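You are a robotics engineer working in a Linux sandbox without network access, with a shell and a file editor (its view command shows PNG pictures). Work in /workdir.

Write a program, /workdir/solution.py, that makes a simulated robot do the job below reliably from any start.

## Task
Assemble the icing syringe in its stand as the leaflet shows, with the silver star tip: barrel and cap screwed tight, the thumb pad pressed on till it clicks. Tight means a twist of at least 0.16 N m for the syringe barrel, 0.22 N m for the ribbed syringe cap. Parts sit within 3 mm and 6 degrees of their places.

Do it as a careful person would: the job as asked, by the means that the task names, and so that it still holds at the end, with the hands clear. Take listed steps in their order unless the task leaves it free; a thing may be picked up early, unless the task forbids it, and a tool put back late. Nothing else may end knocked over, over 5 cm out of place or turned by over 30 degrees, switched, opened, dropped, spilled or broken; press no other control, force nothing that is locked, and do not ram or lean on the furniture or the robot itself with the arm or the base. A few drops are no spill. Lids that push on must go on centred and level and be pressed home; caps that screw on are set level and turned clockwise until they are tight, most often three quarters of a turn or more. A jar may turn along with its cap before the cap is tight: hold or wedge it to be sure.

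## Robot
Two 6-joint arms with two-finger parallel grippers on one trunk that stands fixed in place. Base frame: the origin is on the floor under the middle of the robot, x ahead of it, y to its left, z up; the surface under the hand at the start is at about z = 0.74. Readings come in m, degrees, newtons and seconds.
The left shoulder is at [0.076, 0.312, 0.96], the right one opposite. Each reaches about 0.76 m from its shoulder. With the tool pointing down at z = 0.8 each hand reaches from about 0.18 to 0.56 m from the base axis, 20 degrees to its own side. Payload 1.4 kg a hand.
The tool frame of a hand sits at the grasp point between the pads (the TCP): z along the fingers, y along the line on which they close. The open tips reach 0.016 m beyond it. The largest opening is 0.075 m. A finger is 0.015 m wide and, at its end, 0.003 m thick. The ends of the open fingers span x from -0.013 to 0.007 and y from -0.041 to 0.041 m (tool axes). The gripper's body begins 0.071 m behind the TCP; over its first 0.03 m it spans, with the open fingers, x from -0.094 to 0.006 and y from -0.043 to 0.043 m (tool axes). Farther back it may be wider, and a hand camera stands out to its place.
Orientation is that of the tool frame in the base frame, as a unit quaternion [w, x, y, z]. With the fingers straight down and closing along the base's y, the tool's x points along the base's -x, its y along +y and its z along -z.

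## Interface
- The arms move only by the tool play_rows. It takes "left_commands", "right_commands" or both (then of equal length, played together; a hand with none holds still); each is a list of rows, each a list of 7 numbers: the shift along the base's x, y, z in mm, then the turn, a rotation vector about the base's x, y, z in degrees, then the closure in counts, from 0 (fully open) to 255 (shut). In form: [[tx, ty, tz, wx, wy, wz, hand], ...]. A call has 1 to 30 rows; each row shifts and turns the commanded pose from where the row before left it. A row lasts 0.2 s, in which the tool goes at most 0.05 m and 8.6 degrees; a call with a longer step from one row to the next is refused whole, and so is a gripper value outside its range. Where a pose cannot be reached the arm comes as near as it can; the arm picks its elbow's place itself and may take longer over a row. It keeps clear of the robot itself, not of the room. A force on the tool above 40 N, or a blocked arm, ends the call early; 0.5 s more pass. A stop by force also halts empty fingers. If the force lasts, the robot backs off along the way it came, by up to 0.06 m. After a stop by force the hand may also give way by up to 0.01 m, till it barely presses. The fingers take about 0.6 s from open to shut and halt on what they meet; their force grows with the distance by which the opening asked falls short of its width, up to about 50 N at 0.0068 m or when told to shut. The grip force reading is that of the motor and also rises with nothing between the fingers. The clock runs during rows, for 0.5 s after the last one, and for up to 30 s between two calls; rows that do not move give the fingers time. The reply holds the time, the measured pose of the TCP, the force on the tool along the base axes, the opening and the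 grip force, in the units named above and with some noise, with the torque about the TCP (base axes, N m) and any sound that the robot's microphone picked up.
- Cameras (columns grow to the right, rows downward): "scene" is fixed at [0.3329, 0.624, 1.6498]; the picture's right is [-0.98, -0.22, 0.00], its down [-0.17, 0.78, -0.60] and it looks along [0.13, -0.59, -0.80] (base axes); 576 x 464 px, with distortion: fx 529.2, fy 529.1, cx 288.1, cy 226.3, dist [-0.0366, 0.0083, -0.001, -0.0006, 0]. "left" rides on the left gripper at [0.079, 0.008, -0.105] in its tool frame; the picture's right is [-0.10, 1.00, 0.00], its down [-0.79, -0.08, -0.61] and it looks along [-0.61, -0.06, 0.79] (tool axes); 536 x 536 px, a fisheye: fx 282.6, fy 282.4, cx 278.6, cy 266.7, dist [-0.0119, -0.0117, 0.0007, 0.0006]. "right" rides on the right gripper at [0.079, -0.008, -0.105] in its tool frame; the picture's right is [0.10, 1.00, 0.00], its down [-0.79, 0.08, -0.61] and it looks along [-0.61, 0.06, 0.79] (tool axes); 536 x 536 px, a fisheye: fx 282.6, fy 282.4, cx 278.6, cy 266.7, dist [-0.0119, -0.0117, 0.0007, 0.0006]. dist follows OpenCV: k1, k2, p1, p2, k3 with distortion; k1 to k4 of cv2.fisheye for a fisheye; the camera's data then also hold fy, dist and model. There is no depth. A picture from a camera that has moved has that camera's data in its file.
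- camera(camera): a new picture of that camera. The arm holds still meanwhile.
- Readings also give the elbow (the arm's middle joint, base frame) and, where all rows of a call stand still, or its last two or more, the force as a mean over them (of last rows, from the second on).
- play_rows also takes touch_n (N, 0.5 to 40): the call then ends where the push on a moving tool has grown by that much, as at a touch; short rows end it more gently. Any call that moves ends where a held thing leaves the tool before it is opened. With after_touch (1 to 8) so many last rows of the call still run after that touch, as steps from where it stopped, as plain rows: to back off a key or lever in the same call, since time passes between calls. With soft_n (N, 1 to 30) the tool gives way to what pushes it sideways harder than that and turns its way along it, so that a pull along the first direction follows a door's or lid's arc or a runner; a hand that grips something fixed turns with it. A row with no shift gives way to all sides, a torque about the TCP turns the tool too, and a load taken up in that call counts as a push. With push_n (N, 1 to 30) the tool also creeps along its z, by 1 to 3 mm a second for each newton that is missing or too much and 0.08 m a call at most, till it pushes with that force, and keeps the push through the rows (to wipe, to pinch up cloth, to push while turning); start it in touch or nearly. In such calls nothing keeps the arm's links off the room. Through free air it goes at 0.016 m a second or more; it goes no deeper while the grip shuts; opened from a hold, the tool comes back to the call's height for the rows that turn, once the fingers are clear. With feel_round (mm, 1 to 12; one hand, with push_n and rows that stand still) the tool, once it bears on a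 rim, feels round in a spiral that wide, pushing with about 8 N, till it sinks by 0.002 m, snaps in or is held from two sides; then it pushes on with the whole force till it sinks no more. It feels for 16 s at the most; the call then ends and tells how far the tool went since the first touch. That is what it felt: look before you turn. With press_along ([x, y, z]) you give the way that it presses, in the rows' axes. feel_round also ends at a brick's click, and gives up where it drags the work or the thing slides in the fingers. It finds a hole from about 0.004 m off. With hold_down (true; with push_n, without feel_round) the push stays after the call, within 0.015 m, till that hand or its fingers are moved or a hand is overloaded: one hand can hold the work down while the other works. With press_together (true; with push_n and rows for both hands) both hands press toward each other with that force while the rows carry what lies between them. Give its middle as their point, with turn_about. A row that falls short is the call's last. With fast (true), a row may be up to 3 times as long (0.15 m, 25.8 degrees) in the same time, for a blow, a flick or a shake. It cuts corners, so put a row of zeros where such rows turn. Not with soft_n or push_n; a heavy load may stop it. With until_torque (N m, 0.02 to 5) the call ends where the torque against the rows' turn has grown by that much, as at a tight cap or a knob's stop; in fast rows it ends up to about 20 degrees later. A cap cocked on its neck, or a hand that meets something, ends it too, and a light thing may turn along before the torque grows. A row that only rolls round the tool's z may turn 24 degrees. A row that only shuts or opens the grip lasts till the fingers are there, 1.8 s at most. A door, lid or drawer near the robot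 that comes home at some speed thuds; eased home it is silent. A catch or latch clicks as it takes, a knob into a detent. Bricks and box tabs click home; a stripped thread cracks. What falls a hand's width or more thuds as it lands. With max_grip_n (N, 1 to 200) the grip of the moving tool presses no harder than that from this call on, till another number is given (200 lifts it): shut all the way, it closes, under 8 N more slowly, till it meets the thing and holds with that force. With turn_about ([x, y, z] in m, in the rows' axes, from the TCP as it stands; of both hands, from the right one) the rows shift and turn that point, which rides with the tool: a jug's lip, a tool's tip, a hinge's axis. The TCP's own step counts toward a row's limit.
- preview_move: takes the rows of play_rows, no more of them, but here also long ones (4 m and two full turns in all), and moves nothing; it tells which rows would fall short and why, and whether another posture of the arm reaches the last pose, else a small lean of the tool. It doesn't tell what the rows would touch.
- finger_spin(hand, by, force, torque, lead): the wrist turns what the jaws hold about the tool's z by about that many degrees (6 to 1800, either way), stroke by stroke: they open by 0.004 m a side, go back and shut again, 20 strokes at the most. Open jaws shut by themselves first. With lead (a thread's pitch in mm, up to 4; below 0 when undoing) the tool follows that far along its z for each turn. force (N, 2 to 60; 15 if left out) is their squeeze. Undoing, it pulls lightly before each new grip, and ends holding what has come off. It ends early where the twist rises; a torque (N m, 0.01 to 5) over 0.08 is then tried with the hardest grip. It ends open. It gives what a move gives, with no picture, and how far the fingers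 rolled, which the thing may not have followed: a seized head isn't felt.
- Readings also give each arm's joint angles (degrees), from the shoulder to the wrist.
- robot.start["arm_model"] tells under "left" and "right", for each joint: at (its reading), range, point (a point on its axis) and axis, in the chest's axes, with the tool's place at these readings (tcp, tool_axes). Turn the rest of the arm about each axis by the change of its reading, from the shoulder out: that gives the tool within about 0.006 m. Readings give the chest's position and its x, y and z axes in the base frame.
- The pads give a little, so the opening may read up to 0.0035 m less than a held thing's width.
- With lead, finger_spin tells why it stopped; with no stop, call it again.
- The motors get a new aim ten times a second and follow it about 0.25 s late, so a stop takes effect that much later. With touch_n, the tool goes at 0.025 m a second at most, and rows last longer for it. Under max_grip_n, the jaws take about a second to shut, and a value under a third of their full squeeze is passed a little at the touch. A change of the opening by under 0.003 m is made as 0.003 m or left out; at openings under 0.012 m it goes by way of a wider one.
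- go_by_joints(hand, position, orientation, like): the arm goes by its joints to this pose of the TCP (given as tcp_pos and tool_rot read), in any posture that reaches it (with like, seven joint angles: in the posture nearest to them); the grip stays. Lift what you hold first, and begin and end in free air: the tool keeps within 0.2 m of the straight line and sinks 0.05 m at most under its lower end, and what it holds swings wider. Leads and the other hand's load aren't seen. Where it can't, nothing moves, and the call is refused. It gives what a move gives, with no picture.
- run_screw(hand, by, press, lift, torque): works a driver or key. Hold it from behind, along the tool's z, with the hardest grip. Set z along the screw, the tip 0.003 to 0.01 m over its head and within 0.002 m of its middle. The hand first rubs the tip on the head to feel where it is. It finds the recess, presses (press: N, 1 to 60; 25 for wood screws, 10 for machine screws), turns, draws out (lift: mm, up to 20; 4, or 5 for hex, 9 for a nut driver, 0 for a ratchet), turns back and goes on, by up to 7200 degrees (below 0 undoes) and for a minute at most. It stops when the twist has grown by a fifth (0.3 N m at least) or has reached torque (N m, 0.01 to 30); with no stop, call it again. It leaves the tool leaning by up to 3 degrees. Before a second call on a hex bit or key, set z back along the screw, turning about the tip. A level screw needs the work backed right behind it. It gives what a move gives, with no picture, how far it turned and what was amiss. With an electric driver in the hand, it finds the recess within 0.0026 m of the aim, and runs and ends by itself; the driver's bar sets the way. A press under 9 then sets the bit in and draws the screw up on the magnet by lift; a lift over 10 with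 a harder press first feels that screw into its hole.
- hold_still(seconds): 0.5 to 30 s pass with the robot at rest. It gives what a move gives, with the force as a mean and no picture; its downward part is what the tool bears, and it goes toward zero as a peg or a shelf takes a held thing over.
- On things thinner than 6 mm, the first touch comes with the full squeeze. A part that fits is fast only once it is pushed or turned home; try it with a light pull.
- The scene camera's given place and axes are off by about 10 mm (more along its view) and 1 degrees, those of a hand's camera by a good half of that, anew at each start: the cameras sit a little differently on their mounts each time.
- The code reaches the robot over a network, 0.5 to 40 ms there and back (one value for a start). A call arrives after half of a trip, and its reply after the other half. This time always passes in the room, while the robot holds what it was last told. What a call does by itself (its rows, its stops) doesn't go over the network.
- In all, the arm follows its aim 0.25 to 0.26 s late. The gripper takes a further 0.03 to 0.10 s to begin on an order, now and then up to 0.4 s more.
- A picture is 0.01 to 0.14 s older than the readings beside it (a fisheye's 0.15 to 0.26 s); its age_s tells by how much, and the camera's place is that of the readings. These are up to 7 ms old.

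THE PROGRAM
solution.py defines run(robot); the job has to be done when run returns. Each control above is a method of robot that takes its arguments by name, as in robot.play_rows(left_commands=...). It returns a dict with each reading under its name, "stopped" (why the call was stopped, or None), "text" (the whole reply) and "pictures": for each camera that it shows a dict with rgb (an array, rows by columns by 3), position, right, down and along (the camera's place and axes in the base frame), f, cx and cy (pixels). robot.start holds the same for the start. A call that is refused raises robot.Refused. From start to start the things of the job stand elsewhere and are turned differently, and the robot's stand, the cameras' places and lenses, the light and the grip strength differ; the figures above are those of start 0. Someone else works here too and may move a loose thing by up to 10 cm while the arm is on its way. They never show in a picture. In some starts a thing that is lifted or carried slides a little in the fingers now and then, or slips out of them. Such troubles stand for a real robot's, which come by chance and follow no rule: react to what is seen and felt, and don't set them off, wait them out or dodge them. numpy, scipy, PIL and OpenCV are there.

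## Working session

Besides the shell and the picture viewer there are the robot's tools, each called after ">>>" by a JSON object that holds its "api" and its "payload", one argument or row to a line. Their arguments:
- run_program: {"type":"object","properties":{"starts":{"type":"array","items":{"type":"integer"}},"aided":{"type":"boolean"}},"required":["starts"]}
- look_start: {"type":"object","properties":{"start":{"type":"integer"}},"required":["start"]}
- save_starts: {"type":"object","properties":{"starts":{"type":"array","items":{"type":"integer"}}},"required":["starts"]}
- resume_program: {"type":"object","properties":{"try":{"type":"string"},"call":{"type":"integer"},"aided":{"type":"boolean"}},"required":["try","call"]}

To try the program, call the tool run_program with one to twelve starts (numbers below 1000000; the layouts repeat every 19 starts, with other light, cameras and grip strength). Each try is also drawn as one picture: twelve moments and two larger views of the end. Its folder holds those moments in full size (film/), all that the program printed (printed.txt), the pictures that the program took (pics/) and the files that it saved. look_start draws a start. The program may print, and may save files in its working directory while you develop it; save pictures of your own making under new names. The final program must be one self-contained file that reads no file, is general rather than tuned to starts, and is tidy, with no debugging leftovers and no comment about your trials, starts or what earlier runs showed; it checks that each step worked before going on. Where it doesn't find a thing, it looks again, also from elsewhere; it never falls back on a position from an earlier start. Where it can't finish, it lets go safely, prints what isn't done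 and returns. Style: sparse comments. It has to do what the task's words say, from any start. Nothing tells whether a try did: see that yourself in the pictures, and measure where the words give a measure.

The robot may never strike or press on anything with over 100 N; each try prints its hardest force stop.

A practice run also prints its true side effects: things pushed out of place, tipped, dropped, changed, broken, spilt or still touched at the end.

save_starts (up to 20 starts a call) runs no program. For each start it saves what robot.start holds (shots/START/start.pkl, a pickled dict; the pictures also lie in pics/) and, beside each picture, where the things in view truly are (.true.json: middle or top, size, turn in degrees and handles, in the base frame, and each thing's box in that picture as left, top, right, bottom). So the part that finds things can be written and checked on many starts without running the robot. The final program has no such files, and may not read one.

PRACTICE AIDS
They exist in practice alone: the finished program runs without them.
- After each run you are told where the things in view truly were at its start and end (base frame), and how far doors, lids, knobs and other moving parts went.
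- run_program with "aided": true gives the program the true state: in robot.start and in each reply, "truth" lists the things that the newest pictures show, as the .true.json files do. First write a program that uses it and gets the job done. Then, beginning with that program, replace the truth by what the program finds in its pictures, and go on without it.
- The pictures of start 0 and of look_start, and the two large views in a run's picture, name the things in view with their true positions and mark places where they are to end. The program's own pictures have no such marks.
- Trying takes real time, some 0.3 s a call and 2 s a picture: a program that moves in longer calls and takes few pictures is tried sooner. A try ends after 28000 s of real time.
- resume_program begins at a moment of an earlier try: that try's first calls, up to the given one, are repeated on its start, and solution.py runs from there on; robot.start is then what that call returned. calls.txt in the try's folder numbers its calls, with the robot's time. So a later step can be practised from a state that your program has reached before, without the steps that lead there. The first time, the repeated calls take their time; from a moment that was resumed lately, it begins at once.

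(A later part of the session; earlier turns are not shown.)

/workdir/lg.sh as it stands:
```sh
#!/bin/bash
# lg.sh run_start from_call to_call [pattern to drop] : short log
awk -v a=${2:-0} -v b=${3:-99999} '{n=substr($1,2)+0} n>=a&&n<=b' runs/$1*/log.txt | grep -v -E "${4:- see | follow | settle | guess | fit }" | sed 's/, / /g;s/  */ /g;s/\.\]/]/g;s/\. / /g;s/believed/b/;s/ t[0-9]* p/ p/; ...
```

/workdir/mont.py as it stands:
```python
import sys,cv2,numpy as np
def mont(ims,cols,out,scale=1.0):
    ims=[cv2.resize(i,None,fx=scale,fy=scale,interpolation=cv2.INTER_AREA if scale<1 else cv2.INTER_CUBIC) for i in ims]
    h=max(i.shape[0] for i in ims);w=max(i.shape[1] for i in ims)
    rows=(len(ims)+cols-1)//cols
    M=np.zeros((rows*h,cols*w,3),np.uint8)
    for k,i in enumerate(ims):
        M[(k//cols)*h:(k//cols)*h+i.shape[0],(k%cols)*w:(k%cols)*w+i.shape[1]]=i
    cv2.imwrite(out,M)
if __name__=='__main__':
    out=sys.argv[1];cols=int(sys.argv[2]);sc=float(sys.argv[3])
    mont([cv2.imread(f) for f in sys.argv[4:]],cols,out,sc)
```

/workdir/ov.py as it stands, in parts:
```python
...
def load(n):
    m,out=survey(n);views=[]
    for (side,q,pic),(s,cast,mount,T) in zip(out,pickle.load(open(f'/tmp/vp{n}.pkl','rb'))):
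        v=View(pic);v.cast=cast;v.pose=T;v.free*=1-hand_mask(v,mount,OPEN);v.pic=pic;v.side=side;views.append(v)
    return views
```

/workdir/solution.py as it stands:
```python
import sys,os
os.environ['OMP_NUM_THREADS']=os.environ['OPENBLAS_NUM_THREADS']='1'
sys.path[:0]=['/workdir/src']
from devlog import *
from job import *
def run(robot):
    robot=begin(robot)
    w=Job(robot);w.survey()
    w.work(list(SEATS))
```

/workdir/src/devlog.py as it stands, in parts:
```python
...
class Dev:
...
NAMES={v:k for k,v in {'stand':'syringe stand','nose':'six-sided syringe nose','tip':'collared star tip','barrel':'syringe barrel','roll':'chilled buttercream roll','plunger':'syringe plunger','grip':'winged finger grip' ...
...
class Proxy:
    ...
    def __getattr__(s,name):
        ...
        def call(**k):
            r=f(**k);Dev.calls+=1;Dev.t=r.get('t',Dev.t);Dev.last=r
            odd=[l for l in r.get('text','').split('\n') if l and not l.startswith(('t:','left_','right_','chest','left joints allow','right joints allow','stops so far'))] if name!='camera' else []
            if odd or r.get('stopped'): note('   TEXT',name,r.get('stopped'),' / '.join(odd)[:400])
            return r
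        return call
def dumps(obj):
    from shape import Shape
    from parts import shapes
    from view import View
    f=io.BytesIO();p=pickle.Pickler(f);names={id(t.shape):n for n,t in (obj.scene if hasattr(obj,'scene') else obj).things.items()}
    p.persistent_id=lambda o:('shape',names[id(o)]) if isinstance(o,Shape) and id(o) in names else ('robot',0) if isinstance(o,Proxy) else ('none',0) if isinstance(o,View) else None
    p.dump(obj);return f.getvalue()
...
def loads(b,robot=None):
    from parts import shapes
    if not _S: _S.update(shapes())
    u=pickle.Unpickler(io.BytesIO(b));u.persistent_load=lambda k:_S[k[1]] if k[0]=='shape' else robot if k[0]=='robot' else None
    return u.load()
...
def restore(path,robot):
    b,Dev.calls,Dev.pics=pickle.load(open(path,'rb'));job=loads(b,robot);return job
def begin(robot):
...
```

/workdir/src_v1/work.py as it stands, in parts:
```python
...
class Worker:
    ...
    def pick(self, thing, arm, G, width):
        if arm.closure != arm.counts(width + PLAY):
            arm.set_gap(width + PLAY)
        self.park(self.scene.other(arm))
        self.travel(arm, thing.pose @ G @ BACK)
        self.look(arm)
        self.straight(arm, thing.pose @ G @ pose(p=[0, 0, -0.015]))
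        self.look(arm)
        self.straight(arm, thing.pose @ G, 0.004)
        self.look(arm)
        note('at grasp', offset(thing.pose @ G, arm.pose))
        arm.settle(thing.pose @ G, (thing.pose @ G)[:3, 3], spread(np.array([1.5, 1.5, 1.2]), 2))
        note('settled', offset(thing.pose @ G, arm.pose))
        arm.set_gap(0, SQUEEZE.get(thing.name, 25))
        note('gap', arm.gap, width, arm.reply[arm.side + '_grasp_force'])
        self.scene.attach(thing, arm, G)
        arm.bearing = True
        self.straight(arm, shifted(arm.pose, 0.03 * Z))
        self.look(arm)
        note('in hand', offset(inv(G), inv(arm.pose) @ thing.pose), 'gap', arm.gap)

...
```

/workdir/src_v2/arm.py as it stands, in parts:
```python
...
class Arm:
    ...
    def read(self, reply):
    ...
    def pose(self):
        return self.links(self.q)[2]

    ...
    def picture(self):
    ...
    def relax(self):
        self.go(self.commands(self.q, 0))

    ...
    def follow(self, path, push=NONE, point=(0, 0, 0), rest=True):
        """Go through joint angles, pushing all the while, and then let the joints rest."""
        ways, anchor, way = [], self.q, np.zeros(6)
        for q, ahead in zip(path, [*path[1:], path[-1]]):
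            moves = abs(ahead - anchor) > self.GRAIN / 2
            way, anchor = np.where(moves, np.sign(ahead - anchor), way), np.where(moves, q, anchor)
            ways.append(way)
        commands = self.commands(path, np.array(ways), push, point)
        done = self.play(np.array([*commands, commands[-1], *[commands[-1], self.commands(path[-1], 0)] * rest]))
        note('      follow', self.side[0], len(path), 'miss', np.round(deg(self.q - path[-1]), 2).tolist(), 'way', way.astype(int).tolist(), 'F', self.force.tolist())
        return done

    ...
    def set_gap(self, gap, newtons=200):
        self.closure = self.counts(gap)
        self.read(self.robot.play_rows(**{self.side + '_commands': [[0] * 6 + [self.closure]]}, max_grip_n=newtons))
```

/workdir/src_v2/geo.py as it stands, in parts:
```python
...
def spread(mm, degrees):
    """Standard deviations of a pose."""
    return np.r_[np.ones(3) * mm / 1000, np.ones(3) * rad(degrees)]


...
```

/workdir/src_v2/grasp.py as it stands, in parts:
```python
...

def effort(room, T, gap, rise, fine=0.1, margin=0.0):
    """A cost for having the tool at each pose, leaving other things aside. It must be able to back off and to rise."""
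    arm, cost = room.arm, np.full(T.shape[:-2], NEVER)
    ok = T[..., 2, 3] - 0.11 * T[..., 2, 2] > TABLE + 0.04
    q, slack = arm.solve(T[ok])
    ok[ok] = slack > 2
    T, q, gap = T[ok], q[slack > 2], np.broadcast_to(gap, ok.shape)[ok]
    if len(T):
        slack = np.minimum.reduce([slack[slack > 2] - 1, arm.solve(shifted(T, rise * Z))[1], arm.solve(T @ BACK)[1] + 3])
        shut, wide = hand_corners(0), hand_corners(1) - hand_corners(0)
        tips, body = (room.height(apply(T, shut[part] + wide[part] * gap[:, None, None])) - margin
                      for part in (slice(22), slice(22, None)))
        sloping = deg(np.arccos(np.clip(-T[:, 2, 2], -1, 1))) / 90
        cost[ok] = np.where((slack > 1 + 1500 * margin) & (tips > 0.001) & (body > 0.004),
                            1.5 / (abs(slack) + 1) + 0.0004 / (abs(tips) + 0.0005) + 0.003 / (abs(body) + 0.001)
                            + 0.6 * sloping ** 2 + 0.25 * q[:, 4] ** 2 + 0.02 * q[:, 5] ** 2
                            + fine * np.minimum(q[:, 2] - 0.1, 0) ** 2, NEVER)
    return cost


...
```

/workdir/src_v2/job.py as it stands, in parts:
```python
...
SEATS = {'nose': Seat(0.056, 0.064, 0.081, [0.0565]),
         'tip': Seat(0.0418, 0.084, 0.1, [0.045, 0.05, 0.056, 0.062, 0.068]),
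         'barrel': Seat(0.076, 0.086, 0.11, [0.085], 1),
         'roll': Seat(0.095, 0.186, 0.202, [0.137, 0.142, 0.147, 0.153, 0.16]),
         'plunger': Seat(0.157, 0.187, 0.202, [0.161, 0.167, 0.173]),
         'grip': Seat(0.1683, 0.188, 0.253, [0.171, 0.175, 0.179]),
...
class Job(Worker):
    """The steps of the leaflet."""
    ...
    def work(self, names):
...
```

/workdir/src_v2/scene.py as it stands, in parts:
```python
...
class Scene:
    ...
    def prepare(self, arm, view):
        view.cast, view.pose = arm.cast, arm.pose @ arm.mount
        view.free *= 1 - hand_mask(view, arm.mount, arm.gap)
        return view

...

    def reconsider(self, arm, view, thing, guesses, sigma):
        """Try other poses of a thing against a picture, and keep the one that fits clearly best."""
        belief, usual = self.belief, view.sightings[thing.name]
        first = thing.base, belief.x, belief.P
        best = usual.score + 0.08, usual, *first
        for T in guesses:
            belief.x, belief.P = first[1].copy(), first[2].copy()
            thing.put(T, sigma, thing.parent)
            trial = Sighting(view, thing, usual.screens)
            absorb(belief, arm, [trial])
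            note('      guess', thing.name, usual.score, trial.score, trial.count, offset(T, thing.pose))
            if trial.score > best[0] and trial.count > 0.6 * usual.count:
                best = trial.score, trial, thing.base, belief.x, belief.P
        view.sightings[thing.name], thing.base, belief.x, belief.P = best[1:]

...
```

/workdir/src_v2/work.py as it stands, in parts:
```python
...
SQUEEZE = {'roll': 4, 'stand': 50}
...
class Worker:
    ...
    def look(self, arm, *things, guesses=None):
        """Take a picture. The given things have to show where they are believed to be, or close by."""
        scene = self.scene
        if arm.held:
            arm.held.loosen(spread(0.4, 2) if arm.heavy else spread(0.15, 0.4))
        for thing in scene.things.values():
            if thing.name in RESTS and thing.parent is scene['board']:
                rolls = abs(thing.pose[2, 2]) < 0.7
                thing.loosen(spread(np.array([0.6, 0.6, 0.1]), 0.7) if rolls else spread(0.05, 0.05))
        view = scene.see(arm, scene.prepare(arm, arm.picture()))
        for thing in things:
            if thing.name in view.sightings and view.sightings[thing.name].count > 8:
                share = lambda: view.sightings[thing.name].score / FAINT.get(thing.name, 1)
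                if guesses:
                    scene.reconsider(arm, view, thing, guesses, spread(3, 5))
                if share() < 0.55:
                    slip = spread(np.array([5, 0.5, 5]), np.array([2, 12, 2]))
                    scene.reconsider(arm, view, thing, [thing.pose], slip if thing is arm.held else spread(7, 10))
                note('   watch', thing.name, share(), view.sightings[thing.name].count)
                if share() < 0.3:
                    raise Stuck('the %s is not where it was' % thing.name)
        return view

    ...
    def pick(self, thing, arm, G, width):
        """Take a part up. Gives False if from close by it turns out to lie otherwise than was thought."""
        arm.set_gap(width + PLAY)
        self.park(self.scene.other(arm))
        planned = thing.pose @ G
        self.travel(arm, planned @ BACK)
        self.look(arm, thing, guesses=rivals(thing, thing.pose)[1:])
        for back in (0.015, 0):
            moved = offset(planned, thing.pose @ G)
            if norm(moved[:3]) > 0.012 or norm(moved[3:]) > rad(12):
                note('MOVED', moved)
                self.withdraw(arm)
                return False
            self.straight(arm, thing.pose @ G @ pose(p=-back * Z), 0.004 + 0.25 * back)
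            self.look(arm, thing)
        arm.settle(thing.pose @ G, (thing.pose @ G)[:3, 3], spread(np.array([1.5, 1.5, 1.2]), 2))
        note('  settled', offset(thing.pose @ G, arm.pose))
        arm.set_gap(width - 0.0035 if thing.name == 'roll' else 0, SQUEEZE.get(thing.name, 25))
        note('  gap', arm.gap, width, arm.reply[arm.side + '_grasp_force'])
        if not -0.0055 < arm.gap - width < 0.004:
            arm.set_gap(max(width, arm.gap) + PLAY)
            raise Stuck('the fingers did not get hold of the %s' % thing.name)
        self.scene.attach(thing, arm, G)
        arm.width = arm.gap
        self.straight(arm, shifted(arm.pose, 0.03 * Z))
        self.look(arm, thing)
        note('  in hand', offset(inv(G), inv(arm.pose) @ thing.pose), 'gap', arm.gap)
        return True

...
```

View /workdir/v/a.png

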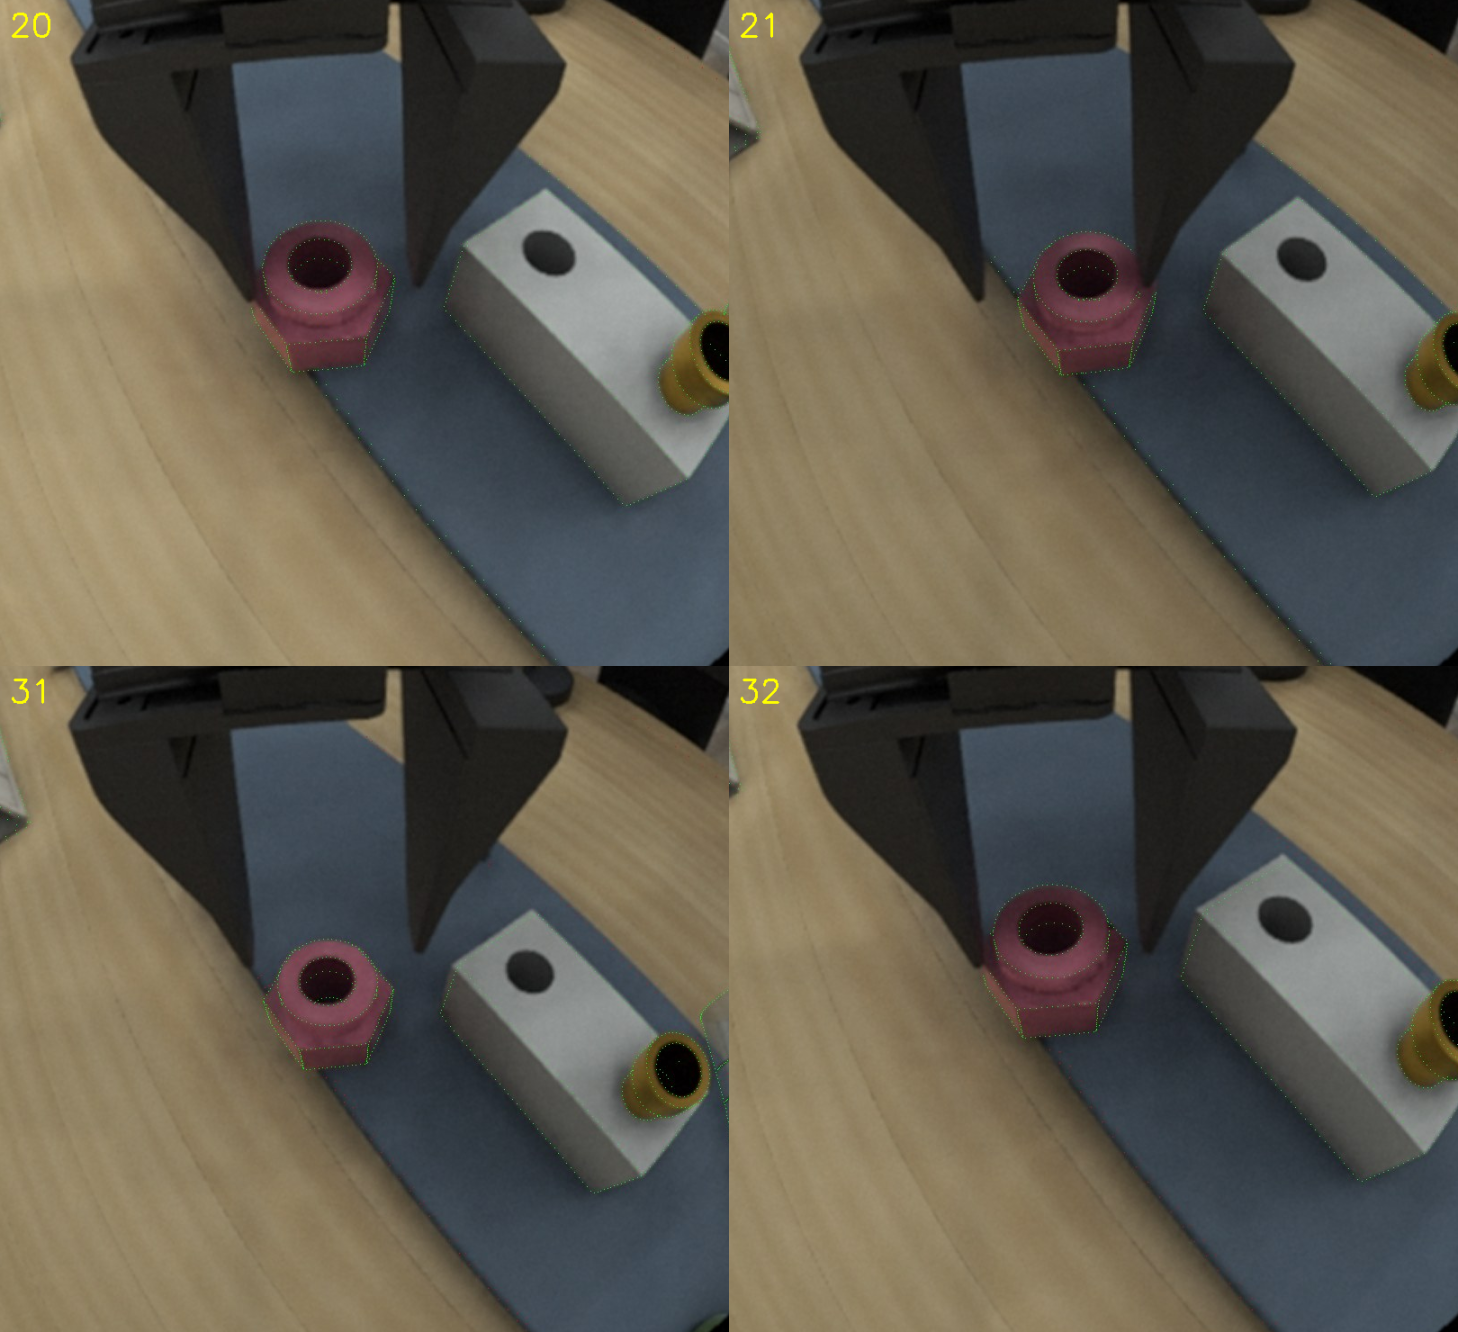

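```bash
cd /workdir && python - <<'EOF'
s=open('src/devlog.py').read()
s=s.replace("""            r=f(**k);Dev.calls+=1;""","""            r=f(**k)
            if name=='camera' and getattr(Dev,'job',None):
                os.makedirs('st',exist_ok=True);pic=dict(r['pictures'][k['camera']]);pic['rgb']=cv2.imencode('.png',pic['rgb'])[1]
                pickle.dump((dumps(Dev.job),k['camera'],pic,r.get('truth')),open('st/%03d.pkl'%Dev.pics,'wb'))
            Dev.calls+=1;""")
s=s.replace("job=loads(b,robot);return job","job=Dev.job=loads(b,robot);return job")
s+='''def state(run,n):
    "job, arm, view, truth as they were just before picture n was used"
    import glob;from view import View
    b,side,pic,truth=pickle.load(open(glob.glob('/workdir/runs/%s*'%run)[0]+'/st/%03d.pkl'%n,'rb'));pic['rgb']=cv2.imdecode(pic['rgb'],1)
    job=loads(b);arm=job.scene.arms[side=='right']
    class R:
        def camera(s,camera): return {'pictures':{camera:pic}}
    arm.robot=R()
    return job,arm,job.scene.prepare(arm,arm.picture()),{NAMES.get(t['name'],t['name']):t for t in truth or []}
'''
open('src/devlog.py','w').write(s)
s=open('solution.py').read()
s=s.replace("w=Job(robot);","w=Dev.job=Job(robot);")
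open('solution.py','w').write(s)
EOF
N=50 W=110 ./lg.sh 039_start8 202 262 " see | follow | settle | fit |   riv|found|settled|gap|in hand|down|left" ; echo;  N=30 W=110 ./lg.sh 039_start9 98 200 " see | follow | settle | fit |   riv|settled|gap|in hand|down|left|found [^b]|  (sta|nos|tip|rol|plu|gri|cap|pad)[a-z]* [0-9]"
```

```text
c204 p59 guess barrel 0.6623 0.4138 444.7 [0.9 0.2 -3.4 | 2.1 -1.4 -0.1]
c204 p59 guess barrel 0.6623 0.4602 407.7 [1.0 0.2 -2.1 | 1.0 -0.7 0.2]
c204 p59 guess barrel 0.6623 0.5561 481.4 [-0.1 -0.0 -1.7 | 3.5 -2.3 0.4]
c204 p59 guess barrel 0.6623 0.4481 502.7 [-1.4 -3.3 -0.5 | 1.7 -1.1 0.1]
c204 p59 guess barrel 0.6623 0.4181 471.5 [-2.1 -3.6 -0.7 | 0.6 -0.4 0.3]
c204 p59 watch barrel 1.104 426.3
c206 p60 watch barrel 1.109 445.1
c208 p61 watch barrel 1.126 444.1
c211 p62 watch barrel 1.168 378
c211 p62 place False 5.055
c213 p63 watch barrel 1.037 376.9
c215 p64 watch barrel 1.117 378
c220 p65 watch barrel 1.01 428.5
c223 p66 guess barrel 0.729 0.4518 410.5 [-0.4 -0.2 -1.8 | -0.5 -0.2 0.4]
c223 p66 guess barrel 0.729 0.4768 410.7 [-0.1 -0.0 -2.0 | -0.6 -0.1 0.3]
c223 p66 guess barrel 0.729 0.4093 404.7 [-3.2 2.5 2.1 | -2.1 -3.6 0.5]
c223 p66 guess barrel 0.729 0.5273 401.8 [-4.7 3.2 -2.1 | 0.6 1.1 0.5]
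c223 p66 guess barrel 0.729 0.4524 408.1 [-4.1 2.9 -1.2 | -0.1 0.0 0.2]
c223 p66 watch barrel 1.215 405.6
c225 p67 watch barrel 1.265 434.1
c227 p68 watch barrel 1.326 403
c230 p69 watch barrel 1.23 314
c230 p69 place False 2.539
c233 p70 watch barrel 1.119 315
c235 p71 watch barrel 1.117 315
c240 p72 watch barrel 0.8825 415.1
c240 p72 pick barrel right 0.4296 beta 0 [0 0 0.0629]
c245 p73 guess barrel 0.182 0.1342 333.4 [0.0 0.0 0.0 | -0.0 -0.0 -0.0]
c245 p73 guess barrel 0.182 0.2263 358.6 [-0.0 0.0 0.0 | -0.0 -0.0 -0.0]
c245 p73 guess barrel 0.182 0.1432 309.2 [-0.0 0.0 0.0 | -0.0 -0.0 -0.0]
c245 p73 guess barrel 0.182 0.2454 320.8 [0.0 0.0 0.0 | -0.0 -0.0 -0.0]
c245 p73 guess barrel 0.182 0.136 310.8 [0.0 0.0 0.0 | -0.0 -0.0 -0.0]
c245 p73 guess barrel 0.182 0.3582 331.1 [11.5 2.9 -0.0 | 0.7 -7.0 -0.1]
c245 p73 watch barrel 0.597 331.1
c247 p74 guess barrel 0.2806 0.2958 416.5 [-0.0 0.0 0.0 | -0.0 -0.0 0.0]
c247 p74 watch barrel 0.4676 429.7
c249 p75 guess barrel 0.2848 0.2754 389 [0.0 0.0 0.0 | 0.0 -0.0 0.0]
c249 p75 watch barrel 0.4746 388
c252 p76 guess barrel 0.248 0.2469 259 [-0.0 0.0 0.0 | -0.0 -0.0 0.0]
c252 p76 watch barrel 0.4134 259
c252 p76 place True 0.2331
c254 p77 guess barrel 0.2294 0.2518 241.4 [-0.0 0.0 0.0 | -0.0 -0.0 -0.0]
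c254 p77 watch barrel 0.3823 259
c254 p77 watch stand 0.8182 392.4
c258 p78 guess barrel 0.2529 0.2379 243.6 [0.0 0.0 0.0 | -0.0 0.0 0.0]
c258 p78 watch barrel 0.4215 259
c258 p78 watch stand 0.8347 410.5

c101 p35 guess barrel 0.4543 0.2875 374.5 [0.0 0.0 0.0 | -0.0 0.0 -0.0]
c101 p35 guess barrel 0.4543 0.2356 350.3 [-0.0 0.0 0.0 | -0.0 0.0 -0.0]
c101 p35 guess barrel 0.4543 0.315 305.4 [1.7 -3.2 -0.8 | -1.1 -0.5 -0.8]
c101 p35 guess barrel 0.4543 0.2572 319.3 [0.0 0.0 0.0 | -0.0 0.0 -0.0]
c101 p35 guess barrel 0.4543 0.2521 315.8 [-0.0 0.0 0.0 | -0.0 0.0 -0.0]
c101 p35 watch barrel 0.7571 370.3
c103 p36 watch barrel 0.7304 320.7
c105 p37 watch barrel 1.004 297.8
c108 p38 watch barrel 1.129 227.7
c108 p38 place False 2.642
c111 p39 guess barrel 0.2573 0.4535 230.7 [-0.2 -1.4 -0.5 | 1.0 0.2 0.0]
c111 p39 watch barrel 0.7559 230.7
c113 p40 watch barrel 0.9657 233.3
c118 p41 watch barrel 0.8421 390.9
c122 p42 guess barrel 0.463 0.2493 336.5 [0.0 0.0 0.0 | 0.0 -0.0 0.0]
c122 p42 guess barrel 0.463 0.2608 414.8 [0.0 0.0 0.0 | 0.0 -0.0 0.0]
c122 p42 guess barrel 0.463 0.2982 336.4 [0.0 0.0 0.0 | 0.0 0.0 0.0]
c122 p42 guess barrel 0.463 0.3165 336.6 [2.2 -0.2 4.1 | 0.2 -0.2 -0.0]
c122 p42 guess barrel 0.463 0.1561 354.5 [0.0 0.0 0.0 | 0.0 0.0 0.0]
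c122 p42 watch barrel 0.7717 416.4
c124 p43 watch barrel 0.7473 419.7
c126 p44 watch barrel 0.8538 378
c129 p45 watch barrel 1.043 258
c129 p45 place True 0.3731
c131 p46 guess barrel 0.1791 0.2378 239.2 [0.0 0.0 -0.0 | -0.0 -0.0 -0.0]
c131 p46 watch barrel 0.2985 256.9
c131 p46 STUCK the barrel is not where it was
c157 p55 place True 0.3783
c159 p56 guess barrel 0.1554 0.174 228.3 [0.0 0.0 0.0 | -0.0 0.0 -0.0]
c159 p56 watch barrel 0.259 261.7
```

```bash
cd /workdir && python - <<'EOF'
import cv2
from mont import mont
ims=[]
for r,n in (('8',72),('8',73),('8',76),('9',44),('9',45),('9',46)):
    im=cv2.imread('runs/039_start%s/ov/%03d.jpg'%(r,n))[300:960,250:810];cv2.putText(im,'%s/%d'%(r,n),(10,40),0,1.2,(0,255,255),2);ims.append(im)
mont(ims,3,'v/a.png',.9)
EOF
grep -E "^c(24[3-7]) " runs/039_start8/log.txt | grep -E " see | fit | follow" | cut -c1-140; grep -E "^c(12[89]|13[01]) " runs/039_start9/log.txt | grep -E " see | fit |follow|gap|hand" | cut -c1-140
```

```text
c243 t426 p72        follow l 40 miss [-0.08, 0.03, -0.6, -0.09, 0.1, -0.11] way [1, -1, -1, 1, -1, -1] F [1.6, 0.8, 1.7]
c244 t434 p72        follow r 25 miss [0.02, -0.16, 0.2, -0.04, -0.01, -0.07] way [1, 1, 1, -1, -1, -1] F [-0.6, 0.2, 0.0]
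c245 t434 p72        fit 0 0.4982
c245 t434 p73     see r tab0.93/78 boa0.73/164 blo0.78/56 sta0.49/286 bar0.18/410 gri0.60/40
c246 t437 p73        follow r 5 miss [-0.09, 0.3, -0.29, 0.14, 0.01, 0.09] way [1, -1, 1, -1, 1, -1] F [1.2, 0.1, -0.1]
c247 t437 p73        fit 0 0.5303
c247 t437 p74     see r tab0.93/56 boa0.67/162 blo0.75/52 sta0.76/157 bar0.28/429 gri0.58/42
c128 t231 p44        follow l 4 miss [-0.0, -0.36, 0.11, -0.23, 0.01, 0.01] way [0, -1, -1, 1, 0, 0] F [-0.9, 0.1, 0.0]
c129 t231 p44        fit 0 0.5544
c129 t231 p45     see l tab0.73/34 boa0.75/240 blo0.35/87 lea0.71/45 sta0.95/67 bar0.63/257 rol0.78/7 plu0.69/101 cap0.56/32 pad0.84/41
c129 t231 p45    in hand [-0.7 0.0 -0.1 | -0.1 -0.2 -0.0] gap 0.0432
c130 t236 p45        follow l 21 miss [-0.04, 0.36, -0.15, 0.43, -0.23, 0.13] way [-1, 1, 1, -1, -1, 1] F [-0.2, 1.3, -0.2]
c131 t236 p45        fit 0 0.5714
c131 t236 p46     see l tab0.70/87 boa0.65/190 lea0.73/64 sta0.71/387 nos0.37/153 tip0.73/99 bar0.18/256 plu0.77/130 gri0.89/123 cap0.83/72 
```

View /workdir/v/a.png

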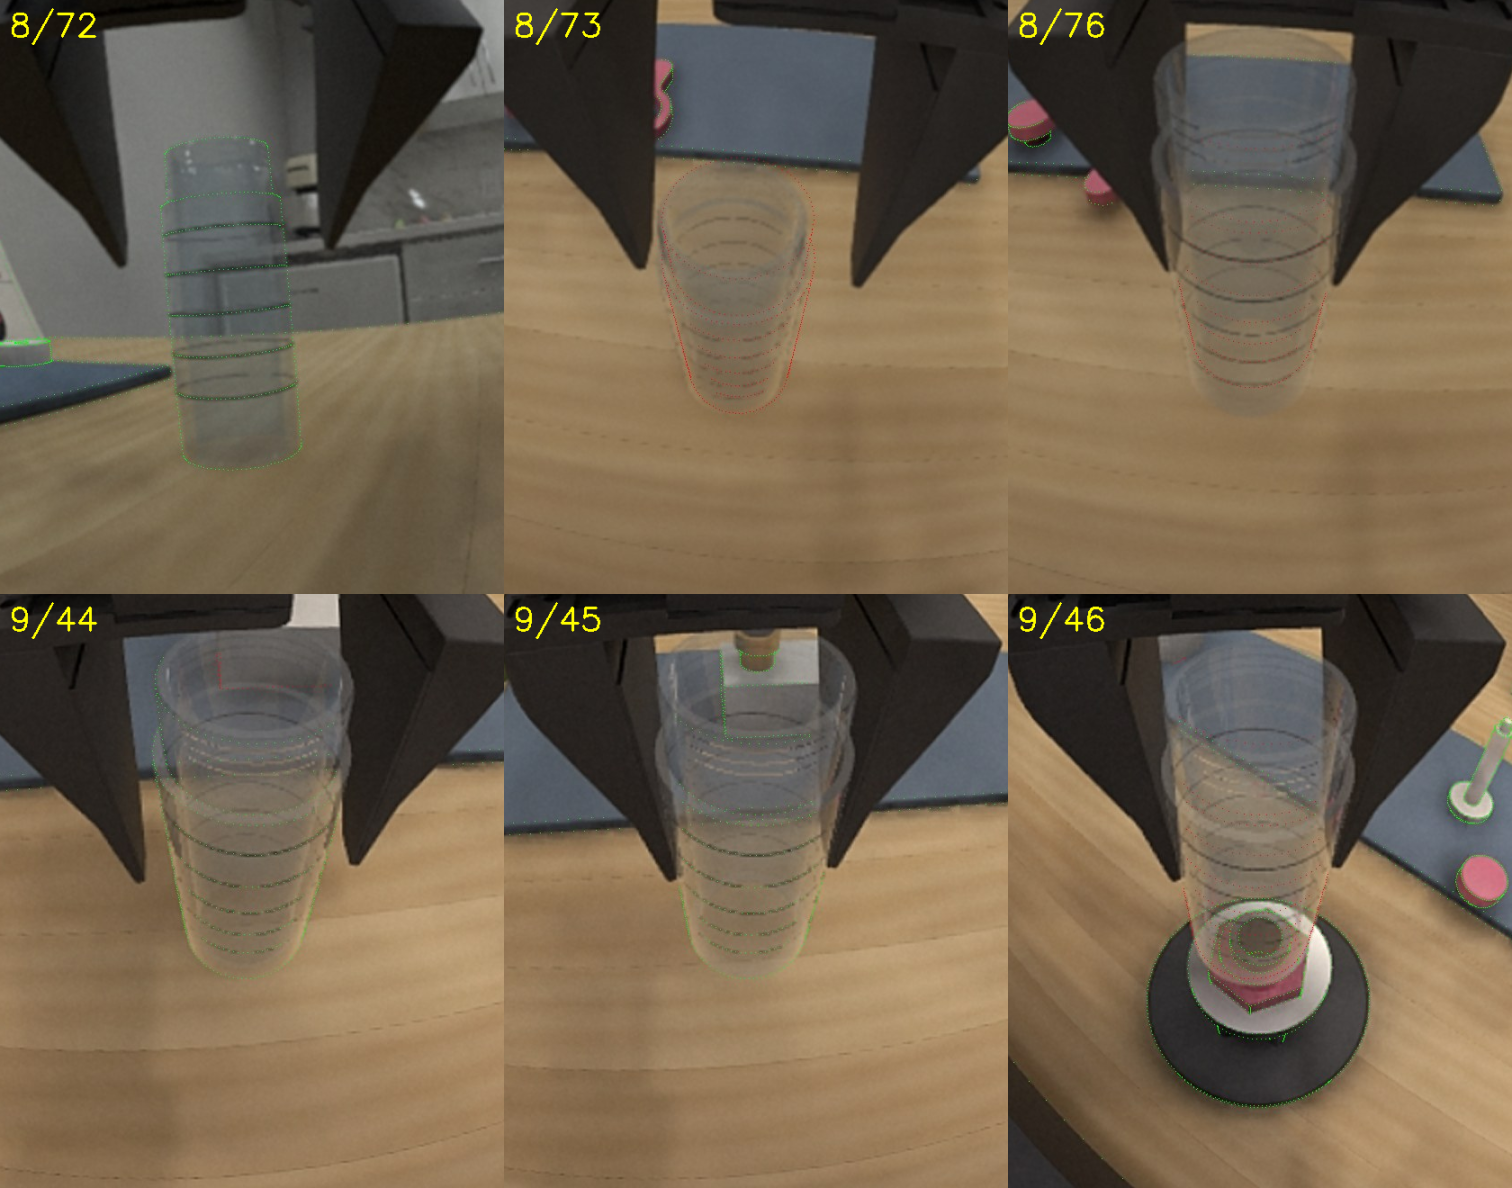

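```bash
cd /workdir && ls runs/039_start8/pics | sed -n '1,4p;150,153p'; python - <<'EOF'
import cv2,glob,numpy as np
from mont import mont
def pic(r,n):
    fs=[f for f in sorted(glob.glob('runs/%s/pics/*.png'%r)) if 'scene' not in f]
    return fs[n]
ims=[]
for r,n in (('039_start8',73),('039_start8',76),('039_start9',46)):
    f=pic(r,n);print(f)
    im=cv2.rotate(cv2.imread(f),cv2.ROTATE_180)[150:390,180:340]
    g=np.log(cv2.GaussianBlur(np.float32(im),(0,0),.7)+12);ch=(g[...,2]-g[...,0]);ch=np.uint8(np.clip((ch+.3)*255/1.0,0,255))
    ims+= [cv2.resize(np.uint8(np.clip((np.float32(im)-60)*2,0,255)),None,fx=3,fy=3,interpolation=cv2.INTER_CUBIC),cv2.resize(cv2.cvtColor(ch,cv2.COLOR_GRAY2BGR),None,fx=3,fy=3,interpolation=cv2.INTER_CUBIC)]
mont(ims[::2]+ims[1::2],3,'v/a.png',1)
EOF
```

```text
000_left.json
000_left.png
000_right.json
000_right.png
283_right.png
285_right.json
285_right.png
288_right.json
runs/039_start8/pics/283_right.png
runs/039_start8/pics/291_right.png
runs/039_start9/pics/158_left.png
```

View /workdir/v/a.png

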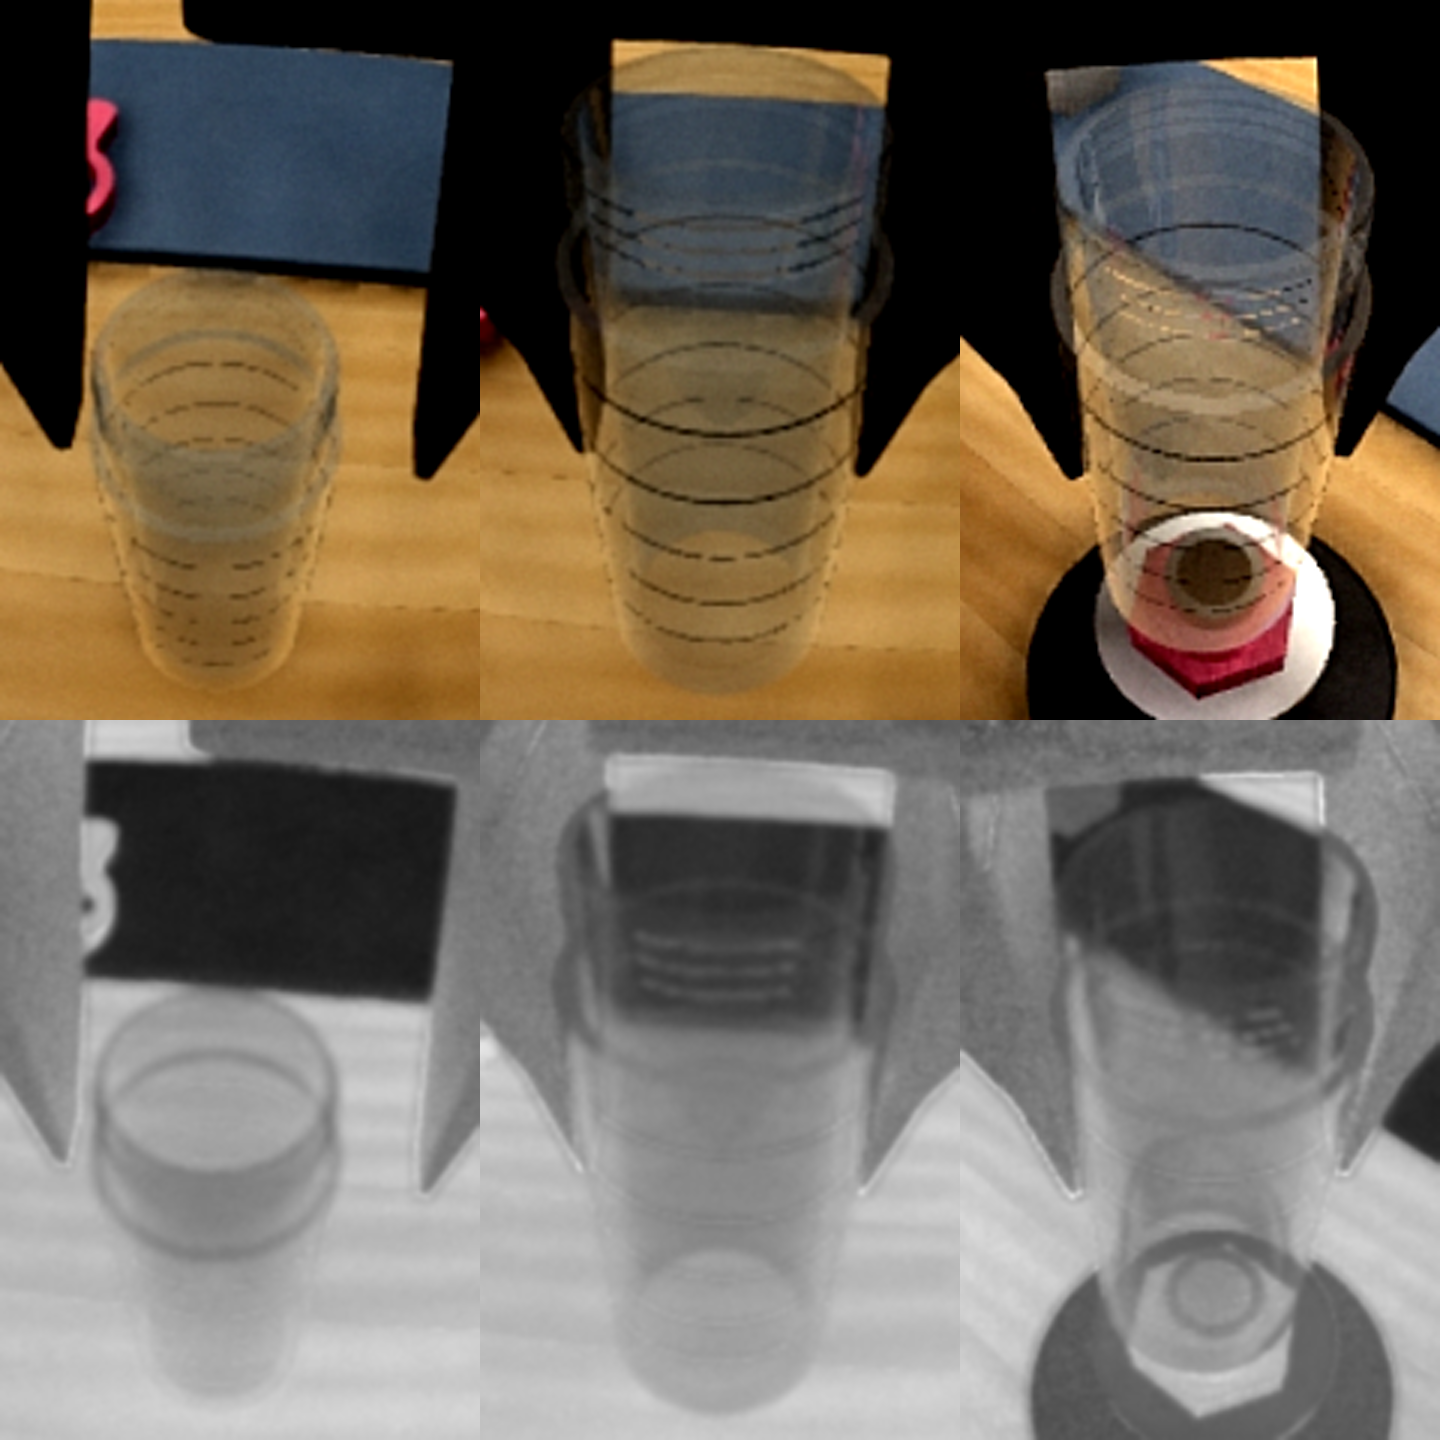

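```bash
cd /workdir && grep -h -A1 "held thing left" runs/039_start[19]/log.txt | grep " gap" | cut -c1-60; python - <<'EOF'
s=open('src/arm.py').read()
s=s.replace("""'F', self.force.tolist())
        return done""","""'F', self.force.tolist(), 'bend', int(deg(self.q[2]) + 76))
        return done""")
s=s.replace("""[self.closure]]}, max_grip_n=newtons))
""","""[self.closure]]}, max_grip_n=newtons))
        if self.reply['stopped']:
            self.relax()
""")
open('src/arm.py','w').write(s)
s=open('src/work.py').read()
s=s.replace("arm.set_gap(width - 0.0035 if thing.name == 'roll' else 0, SQUEEZE.get(thing.name, 25))","arm.set_gap(0, SQUEEZE.get(thing.name, 25))")
s=s.replace("if not -0.0055 < arm.gap - width < 0.004:","if not -0.0055 - 0.004 * (thing.name == 'roll') < arm.gap - width < 0.004:")
s=s.replace("""                    slip = spread(np.array([5, 0.5, 5]), np.array([2, 12, 2]))
                    scene.reconsider(arm, view, thing, [thing.pose], slip if thing is arm.held else spread(7, 10))
""","""                    scene.reconsider(arm, view, thing, [thing.pose], scene.freedom(thing))
""")
open('src/work.py','w').write(s)
s=open('src/scene.py').read()
s=s.replace("""    def reconsider(self""","""    def freedom(self, thing):
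        \"\"\"How a part may have shifted unnoticed: between the jaws, or on what it stands on.\"\"\"
        if thing.parent in self.arms:
            return spread(np.array([5, 0.5, 5]), np.array([2, 12, 2]))
        upright = abs(thing.pose[2, 2]) > 0.999
        return spread(np.array([7, 7, 0.5]), np.array([1, 1, 10])) if upright else spread(np.array([7, 7, 3]), 8)

    def reconsider(self""")
open('src/scene.py','w').write(s)
s=open('src/grasp.py').read()
s=s.replace("def effort(room, T, gap, rise, fine=0.1, margin=0.0):","def effort(room, T, gap, rise, fine=0.7, margin=0.0):")
open('src/grasp.py','w').write(s)
s=open('solution.py').read()
s=s.replace("w.work(list(SEATS))","import job;job.STOP=True;w.work(list(SEATS)[:4])")
open('solution.py','w').write(s)
EOF
```

```text
c268 t460 p64    gap 0.0281 0.032 1.2
c596 t911 p130    gap 0.0265 0.032 4.5
c633 t994 p142    gap 0.0265 0.032 3.7
c672 t1078 p155    gap 0.0265 0.032 4.3
```

>>> {"api": "run_program", "payload": {
  "starts": [8,9,3,14],
  "aided": true
}}

```text
start 8: the program ran to its end; ended at 492 s after 288 calls; force stops 0; side effects: none; picture: runs/040_start8/film.png
truly, at the start (base frame, m): syringe stand middle [0.522, 0.0, 0.782], turned -90.0 degrees; six-sided syringe nose middle [0.577, 0.14, 0.765], turned -59.0 degrees; collared star tip middle [0.47, 0.109, 0.776], turned 100.0 degrees; chilled buttercream roll middle [0.549, 0.349, 0.781], turned 118.0 degrees; syringe plunger middle [0.564, -0.11, 0.792], turned -69.0 degrees; winged finger grip middle [0.473, -0.185, 0.754], turned -12.0 degrees; syringe barrel middle [0.47, 0.297, 0.772], turned -34.0 degrees; ribbed syringe cap middle [0.59, -0.375, 0.758], turned -113.0 degrees; thumb pad middle [0.477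, -0.115, 0.76], turned -25.0 degrees; syringe parts board middle [0.522, 0.0, 0.763], turned -90.0 degrees; collared plain tip middle [0.522, 0.237, 0.781], turned -90.0 degrees
truly, at the end (base frame, m): syringe stand middle [0.284, -0.037, 0.772], turned -135.0 degrees; six-sided syringe nose middle [0.284, -0.037, 0.811], turned -137.0 degrees; collared star tip middle [0.284, -0.037, 0.808], turned 85.0 degrees; chilled buttercream roll middle [0.283, -0.038, 0.866], turned 57.0 degrees; syringe plunger middle [0.564, -0.11, 0.792], turned -69.0 degrees; winged finger grip middle [0.473, -0.185, 0.754], turned -12.0 degrees; syringe barrel middle [0.284, -0.037, 0.872], turned 108.0 degrees; ribbed syringe cap middle [0.59, -0.375, 0.758], turned -113.0 degrees; thumb pad middle [0.477, -0.115, 0.76], turned -25.0 degrees; collared plain tip middle [0.522, 0.237, 0.78], turned -90.0 degrees

start 9: the program ran to its end; ended at 99 s after 44 calls; force stops 0; side effects: none; picture: runs/040_start9/film.png
truly, at the start (base frame, m): syringe stand middle [0.533, 0.055, 0.782], turned -15.0 degrees; six-sided syringe nose middle [0.386, 0.197, 0.761], turned 3.0 degrees; collared star tip middle [0.421, 0.306, 0.776], turned -140.0 degrees; chilled buttercream roll middle [0.552, 0.464, 0.771], turned 88.0 degrees; syringe plunger middle [0.472, -0.065, 0.792], turned -90.0 degrees; winged finger grip middle [0.415, -0.206, 0.754], turned -63.0 degrees; syringe barrel middle [0.553, 0.392, 0.77], turned -1.0 degrees; ribbed syringe cap middle [0.551, -0.293, 0.756], turned -79.0 degrees; thumb pad middle [0.411, -0.099, 0.76], turned -68.0 degrees; collared plain tip middle [0.472, 0.287, 0.781], turned -90.0 degrees
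truly, at the end (base frame, m): syringe stand middle [0.275, -0.029, 0.772], turned -60.0 degrees; six-sided syringe nose middle [0.332, 0.268, 0.755], turned -7.0 degrees; collared star tip middle [0.421, 0.306, 0.776], turned -140.0 degrees; chilled buttercream roll middle [0.552, 0.464, 0.771], turned 88.0 degrees; syringe plunger middle [0.472, -0.065, 0.792], turned -90.0 degrees; winged finger grip middle [0.415, -0.206, 0.754], turned -63.0 degrees; syringe barrel middle [0.553, 0.392, 0.77], turned -1.0 degrees; ribbed syringe cap middle [0.551, -0.293, 0.756], turned -79.0 degrees; thumb pad middle [0.411, -0.099, 0.76], turned -68.0 degrees; collared plain tip middle [0.472, 0.287, 0.781], turned -90.0 degrees; syringe parts board middle [0.472, 0.05, 0.763], turned -90.0 degrees

start 3: the program ran to its end; ended at 83 s after 32 calls; force stops 0; side effects: syringe stand is still touched; picture: runs/040_start3/film.png
truly, at the start (base frame, m): syringe stand middle [0.546, 0.006, 0.782], turned 11.0 degrees; six-sided syringe nose middle [0.568, 0.138, 0.765], turned 51.0 degrees; collared star tip middle [0.439, 0.16, 0.766], turned 114.0 degrees; chilled buttercream roll middle [0.458, 0.353, 0.781], turned -37.0 degrees; syringe plunger middle [0.637, -0.107, 0.766], turned 111.0 degrees; winged finger grip middle [0.461, -0.224, 0.754], turned -59.0 degrees; syringe barrel middle [0.545, 0.291, 0.772], turned 47.0 degrees; ribbed syringe cap middle [0.516, -0.333, 0.758], turned 118.0 degrees; thumb pad middle [0.59, -0.323, 0.76], turned 154.0 degrees; syringe parts board middle [0.522, 0.0, 0.763], turned -90.0 degrees; collared plain tip middle [0.522, 0.237, 0.781], turned -90.0 degrees
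truly, at the end (base frame, m): syringe stand middle [0.528, -0.006, 0.782], turned 12.0 degrees; six-sided syringe nose middle [0.568, 0.138, 0.765], turned 51.0 degrees; collared star tip middle [0.439, 0.16, 0.766], turned 114.0 degrees; chilled buttercream roll middle [0.458, 0.353, 0.781], turned -37.0 degrees; syringe plunger middle [0.637, -0.107, 0.766], turned 111.0 degrees; winged finger grip middle [0.461, -0.224, 0.754], turned -59.0 degrees; syringe barrel middle [0.546, 0.293, 0.772], turned 56.0 degrees; ribbed syringe cap middle [0.516, -0.333, 0.758], turned 118.0 degrees; thumb pad middle [0.59, -0.323, 0.76], turned 154.0 degrees; syringe parts board middle [0.522, 0.0, 0.763], turned -90.0 degrees; collared plain tip middle [0.522, 0.237, 0.78], turned -90.0 degrees; syringe leaflet middle [0.753, -0.264, 0.873], turned -92.0 degrees

start 14: the program ran to its end; ended at 87 s after 32 calls; force stops 0; side effects: syringe stand is still touched; picture: runs/040_start14/film.png
truly, at the start (base frame, m): syringe stand middle [0.533, 0.01, 0.782], turned -1.0 degrees; six-sided syringe nose middle [0.438, 0.228, 0.761], turned 60.0 degrees; collared star tip middle [0.482, 0.143, 0.776], turned -132.0 degrees; chilled buttercream roll middle [0.63, 0.347, 0.756], turned 91.0 degrees; syringe plunger middle [0.499, -0.12, 0.792], turned 22.0 degrees; winged finger grip middle [0.522, -0.203, 0.754], turned -30.0 degrees; syringe barrel middle [0.487, 0.379, 0.772], turned -46.0 degrees; ribbed syringe cap middle [0.514, -0.322, 0.758], turned 139.0 degrees; thumb pad middle [0.563, -0.396, 0.76], turned 170.0 degrees; collared plain tip middle [0.522, 0.237, 0.781], turned -90.0 degrees; syringe parts board middle [0.522,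 0.0, 0.763], turned -90.0 degrees
truly, at the end (base frame, m): syringe stand middle [0.514, 0.022, 0.782], turned -1.0 degrees; six-sided syringe nose middle [0.438, 0.228, 0.761], turned 60.0 degrees; collared star tip middle [0.482, 0.143, 0.776], turned -132.0 degrees; chilled buttercream roll middle [0.63, 0.347, 0.756], turned 91.0 degrees; syringe plunger middle [0.499, -0.12, 0.792], turned 22.0 degrees; winged finger grip middle [0.522, -0.203, 0.754], turned -30.0 degrees; syringe barrel middle [0.487, 0.379, 0.772], turned -46.0 degrees; ribbed syringe cap middle [0.514, -0.322, 0.758], turned 139.0 degrees; thumb pad middle [0.563, -0.396, 0.76], turned 170.0 degrees; syringe parts board middle [0.522, 0.0, 0.763], turned -90.0 degrees; collared plain tip middle [0.522, 0.237, 0.78], turned -90.0 degrees; syringe leaflet middle [0.762, -0.223, 0.873], turned -101.0 degrees
```

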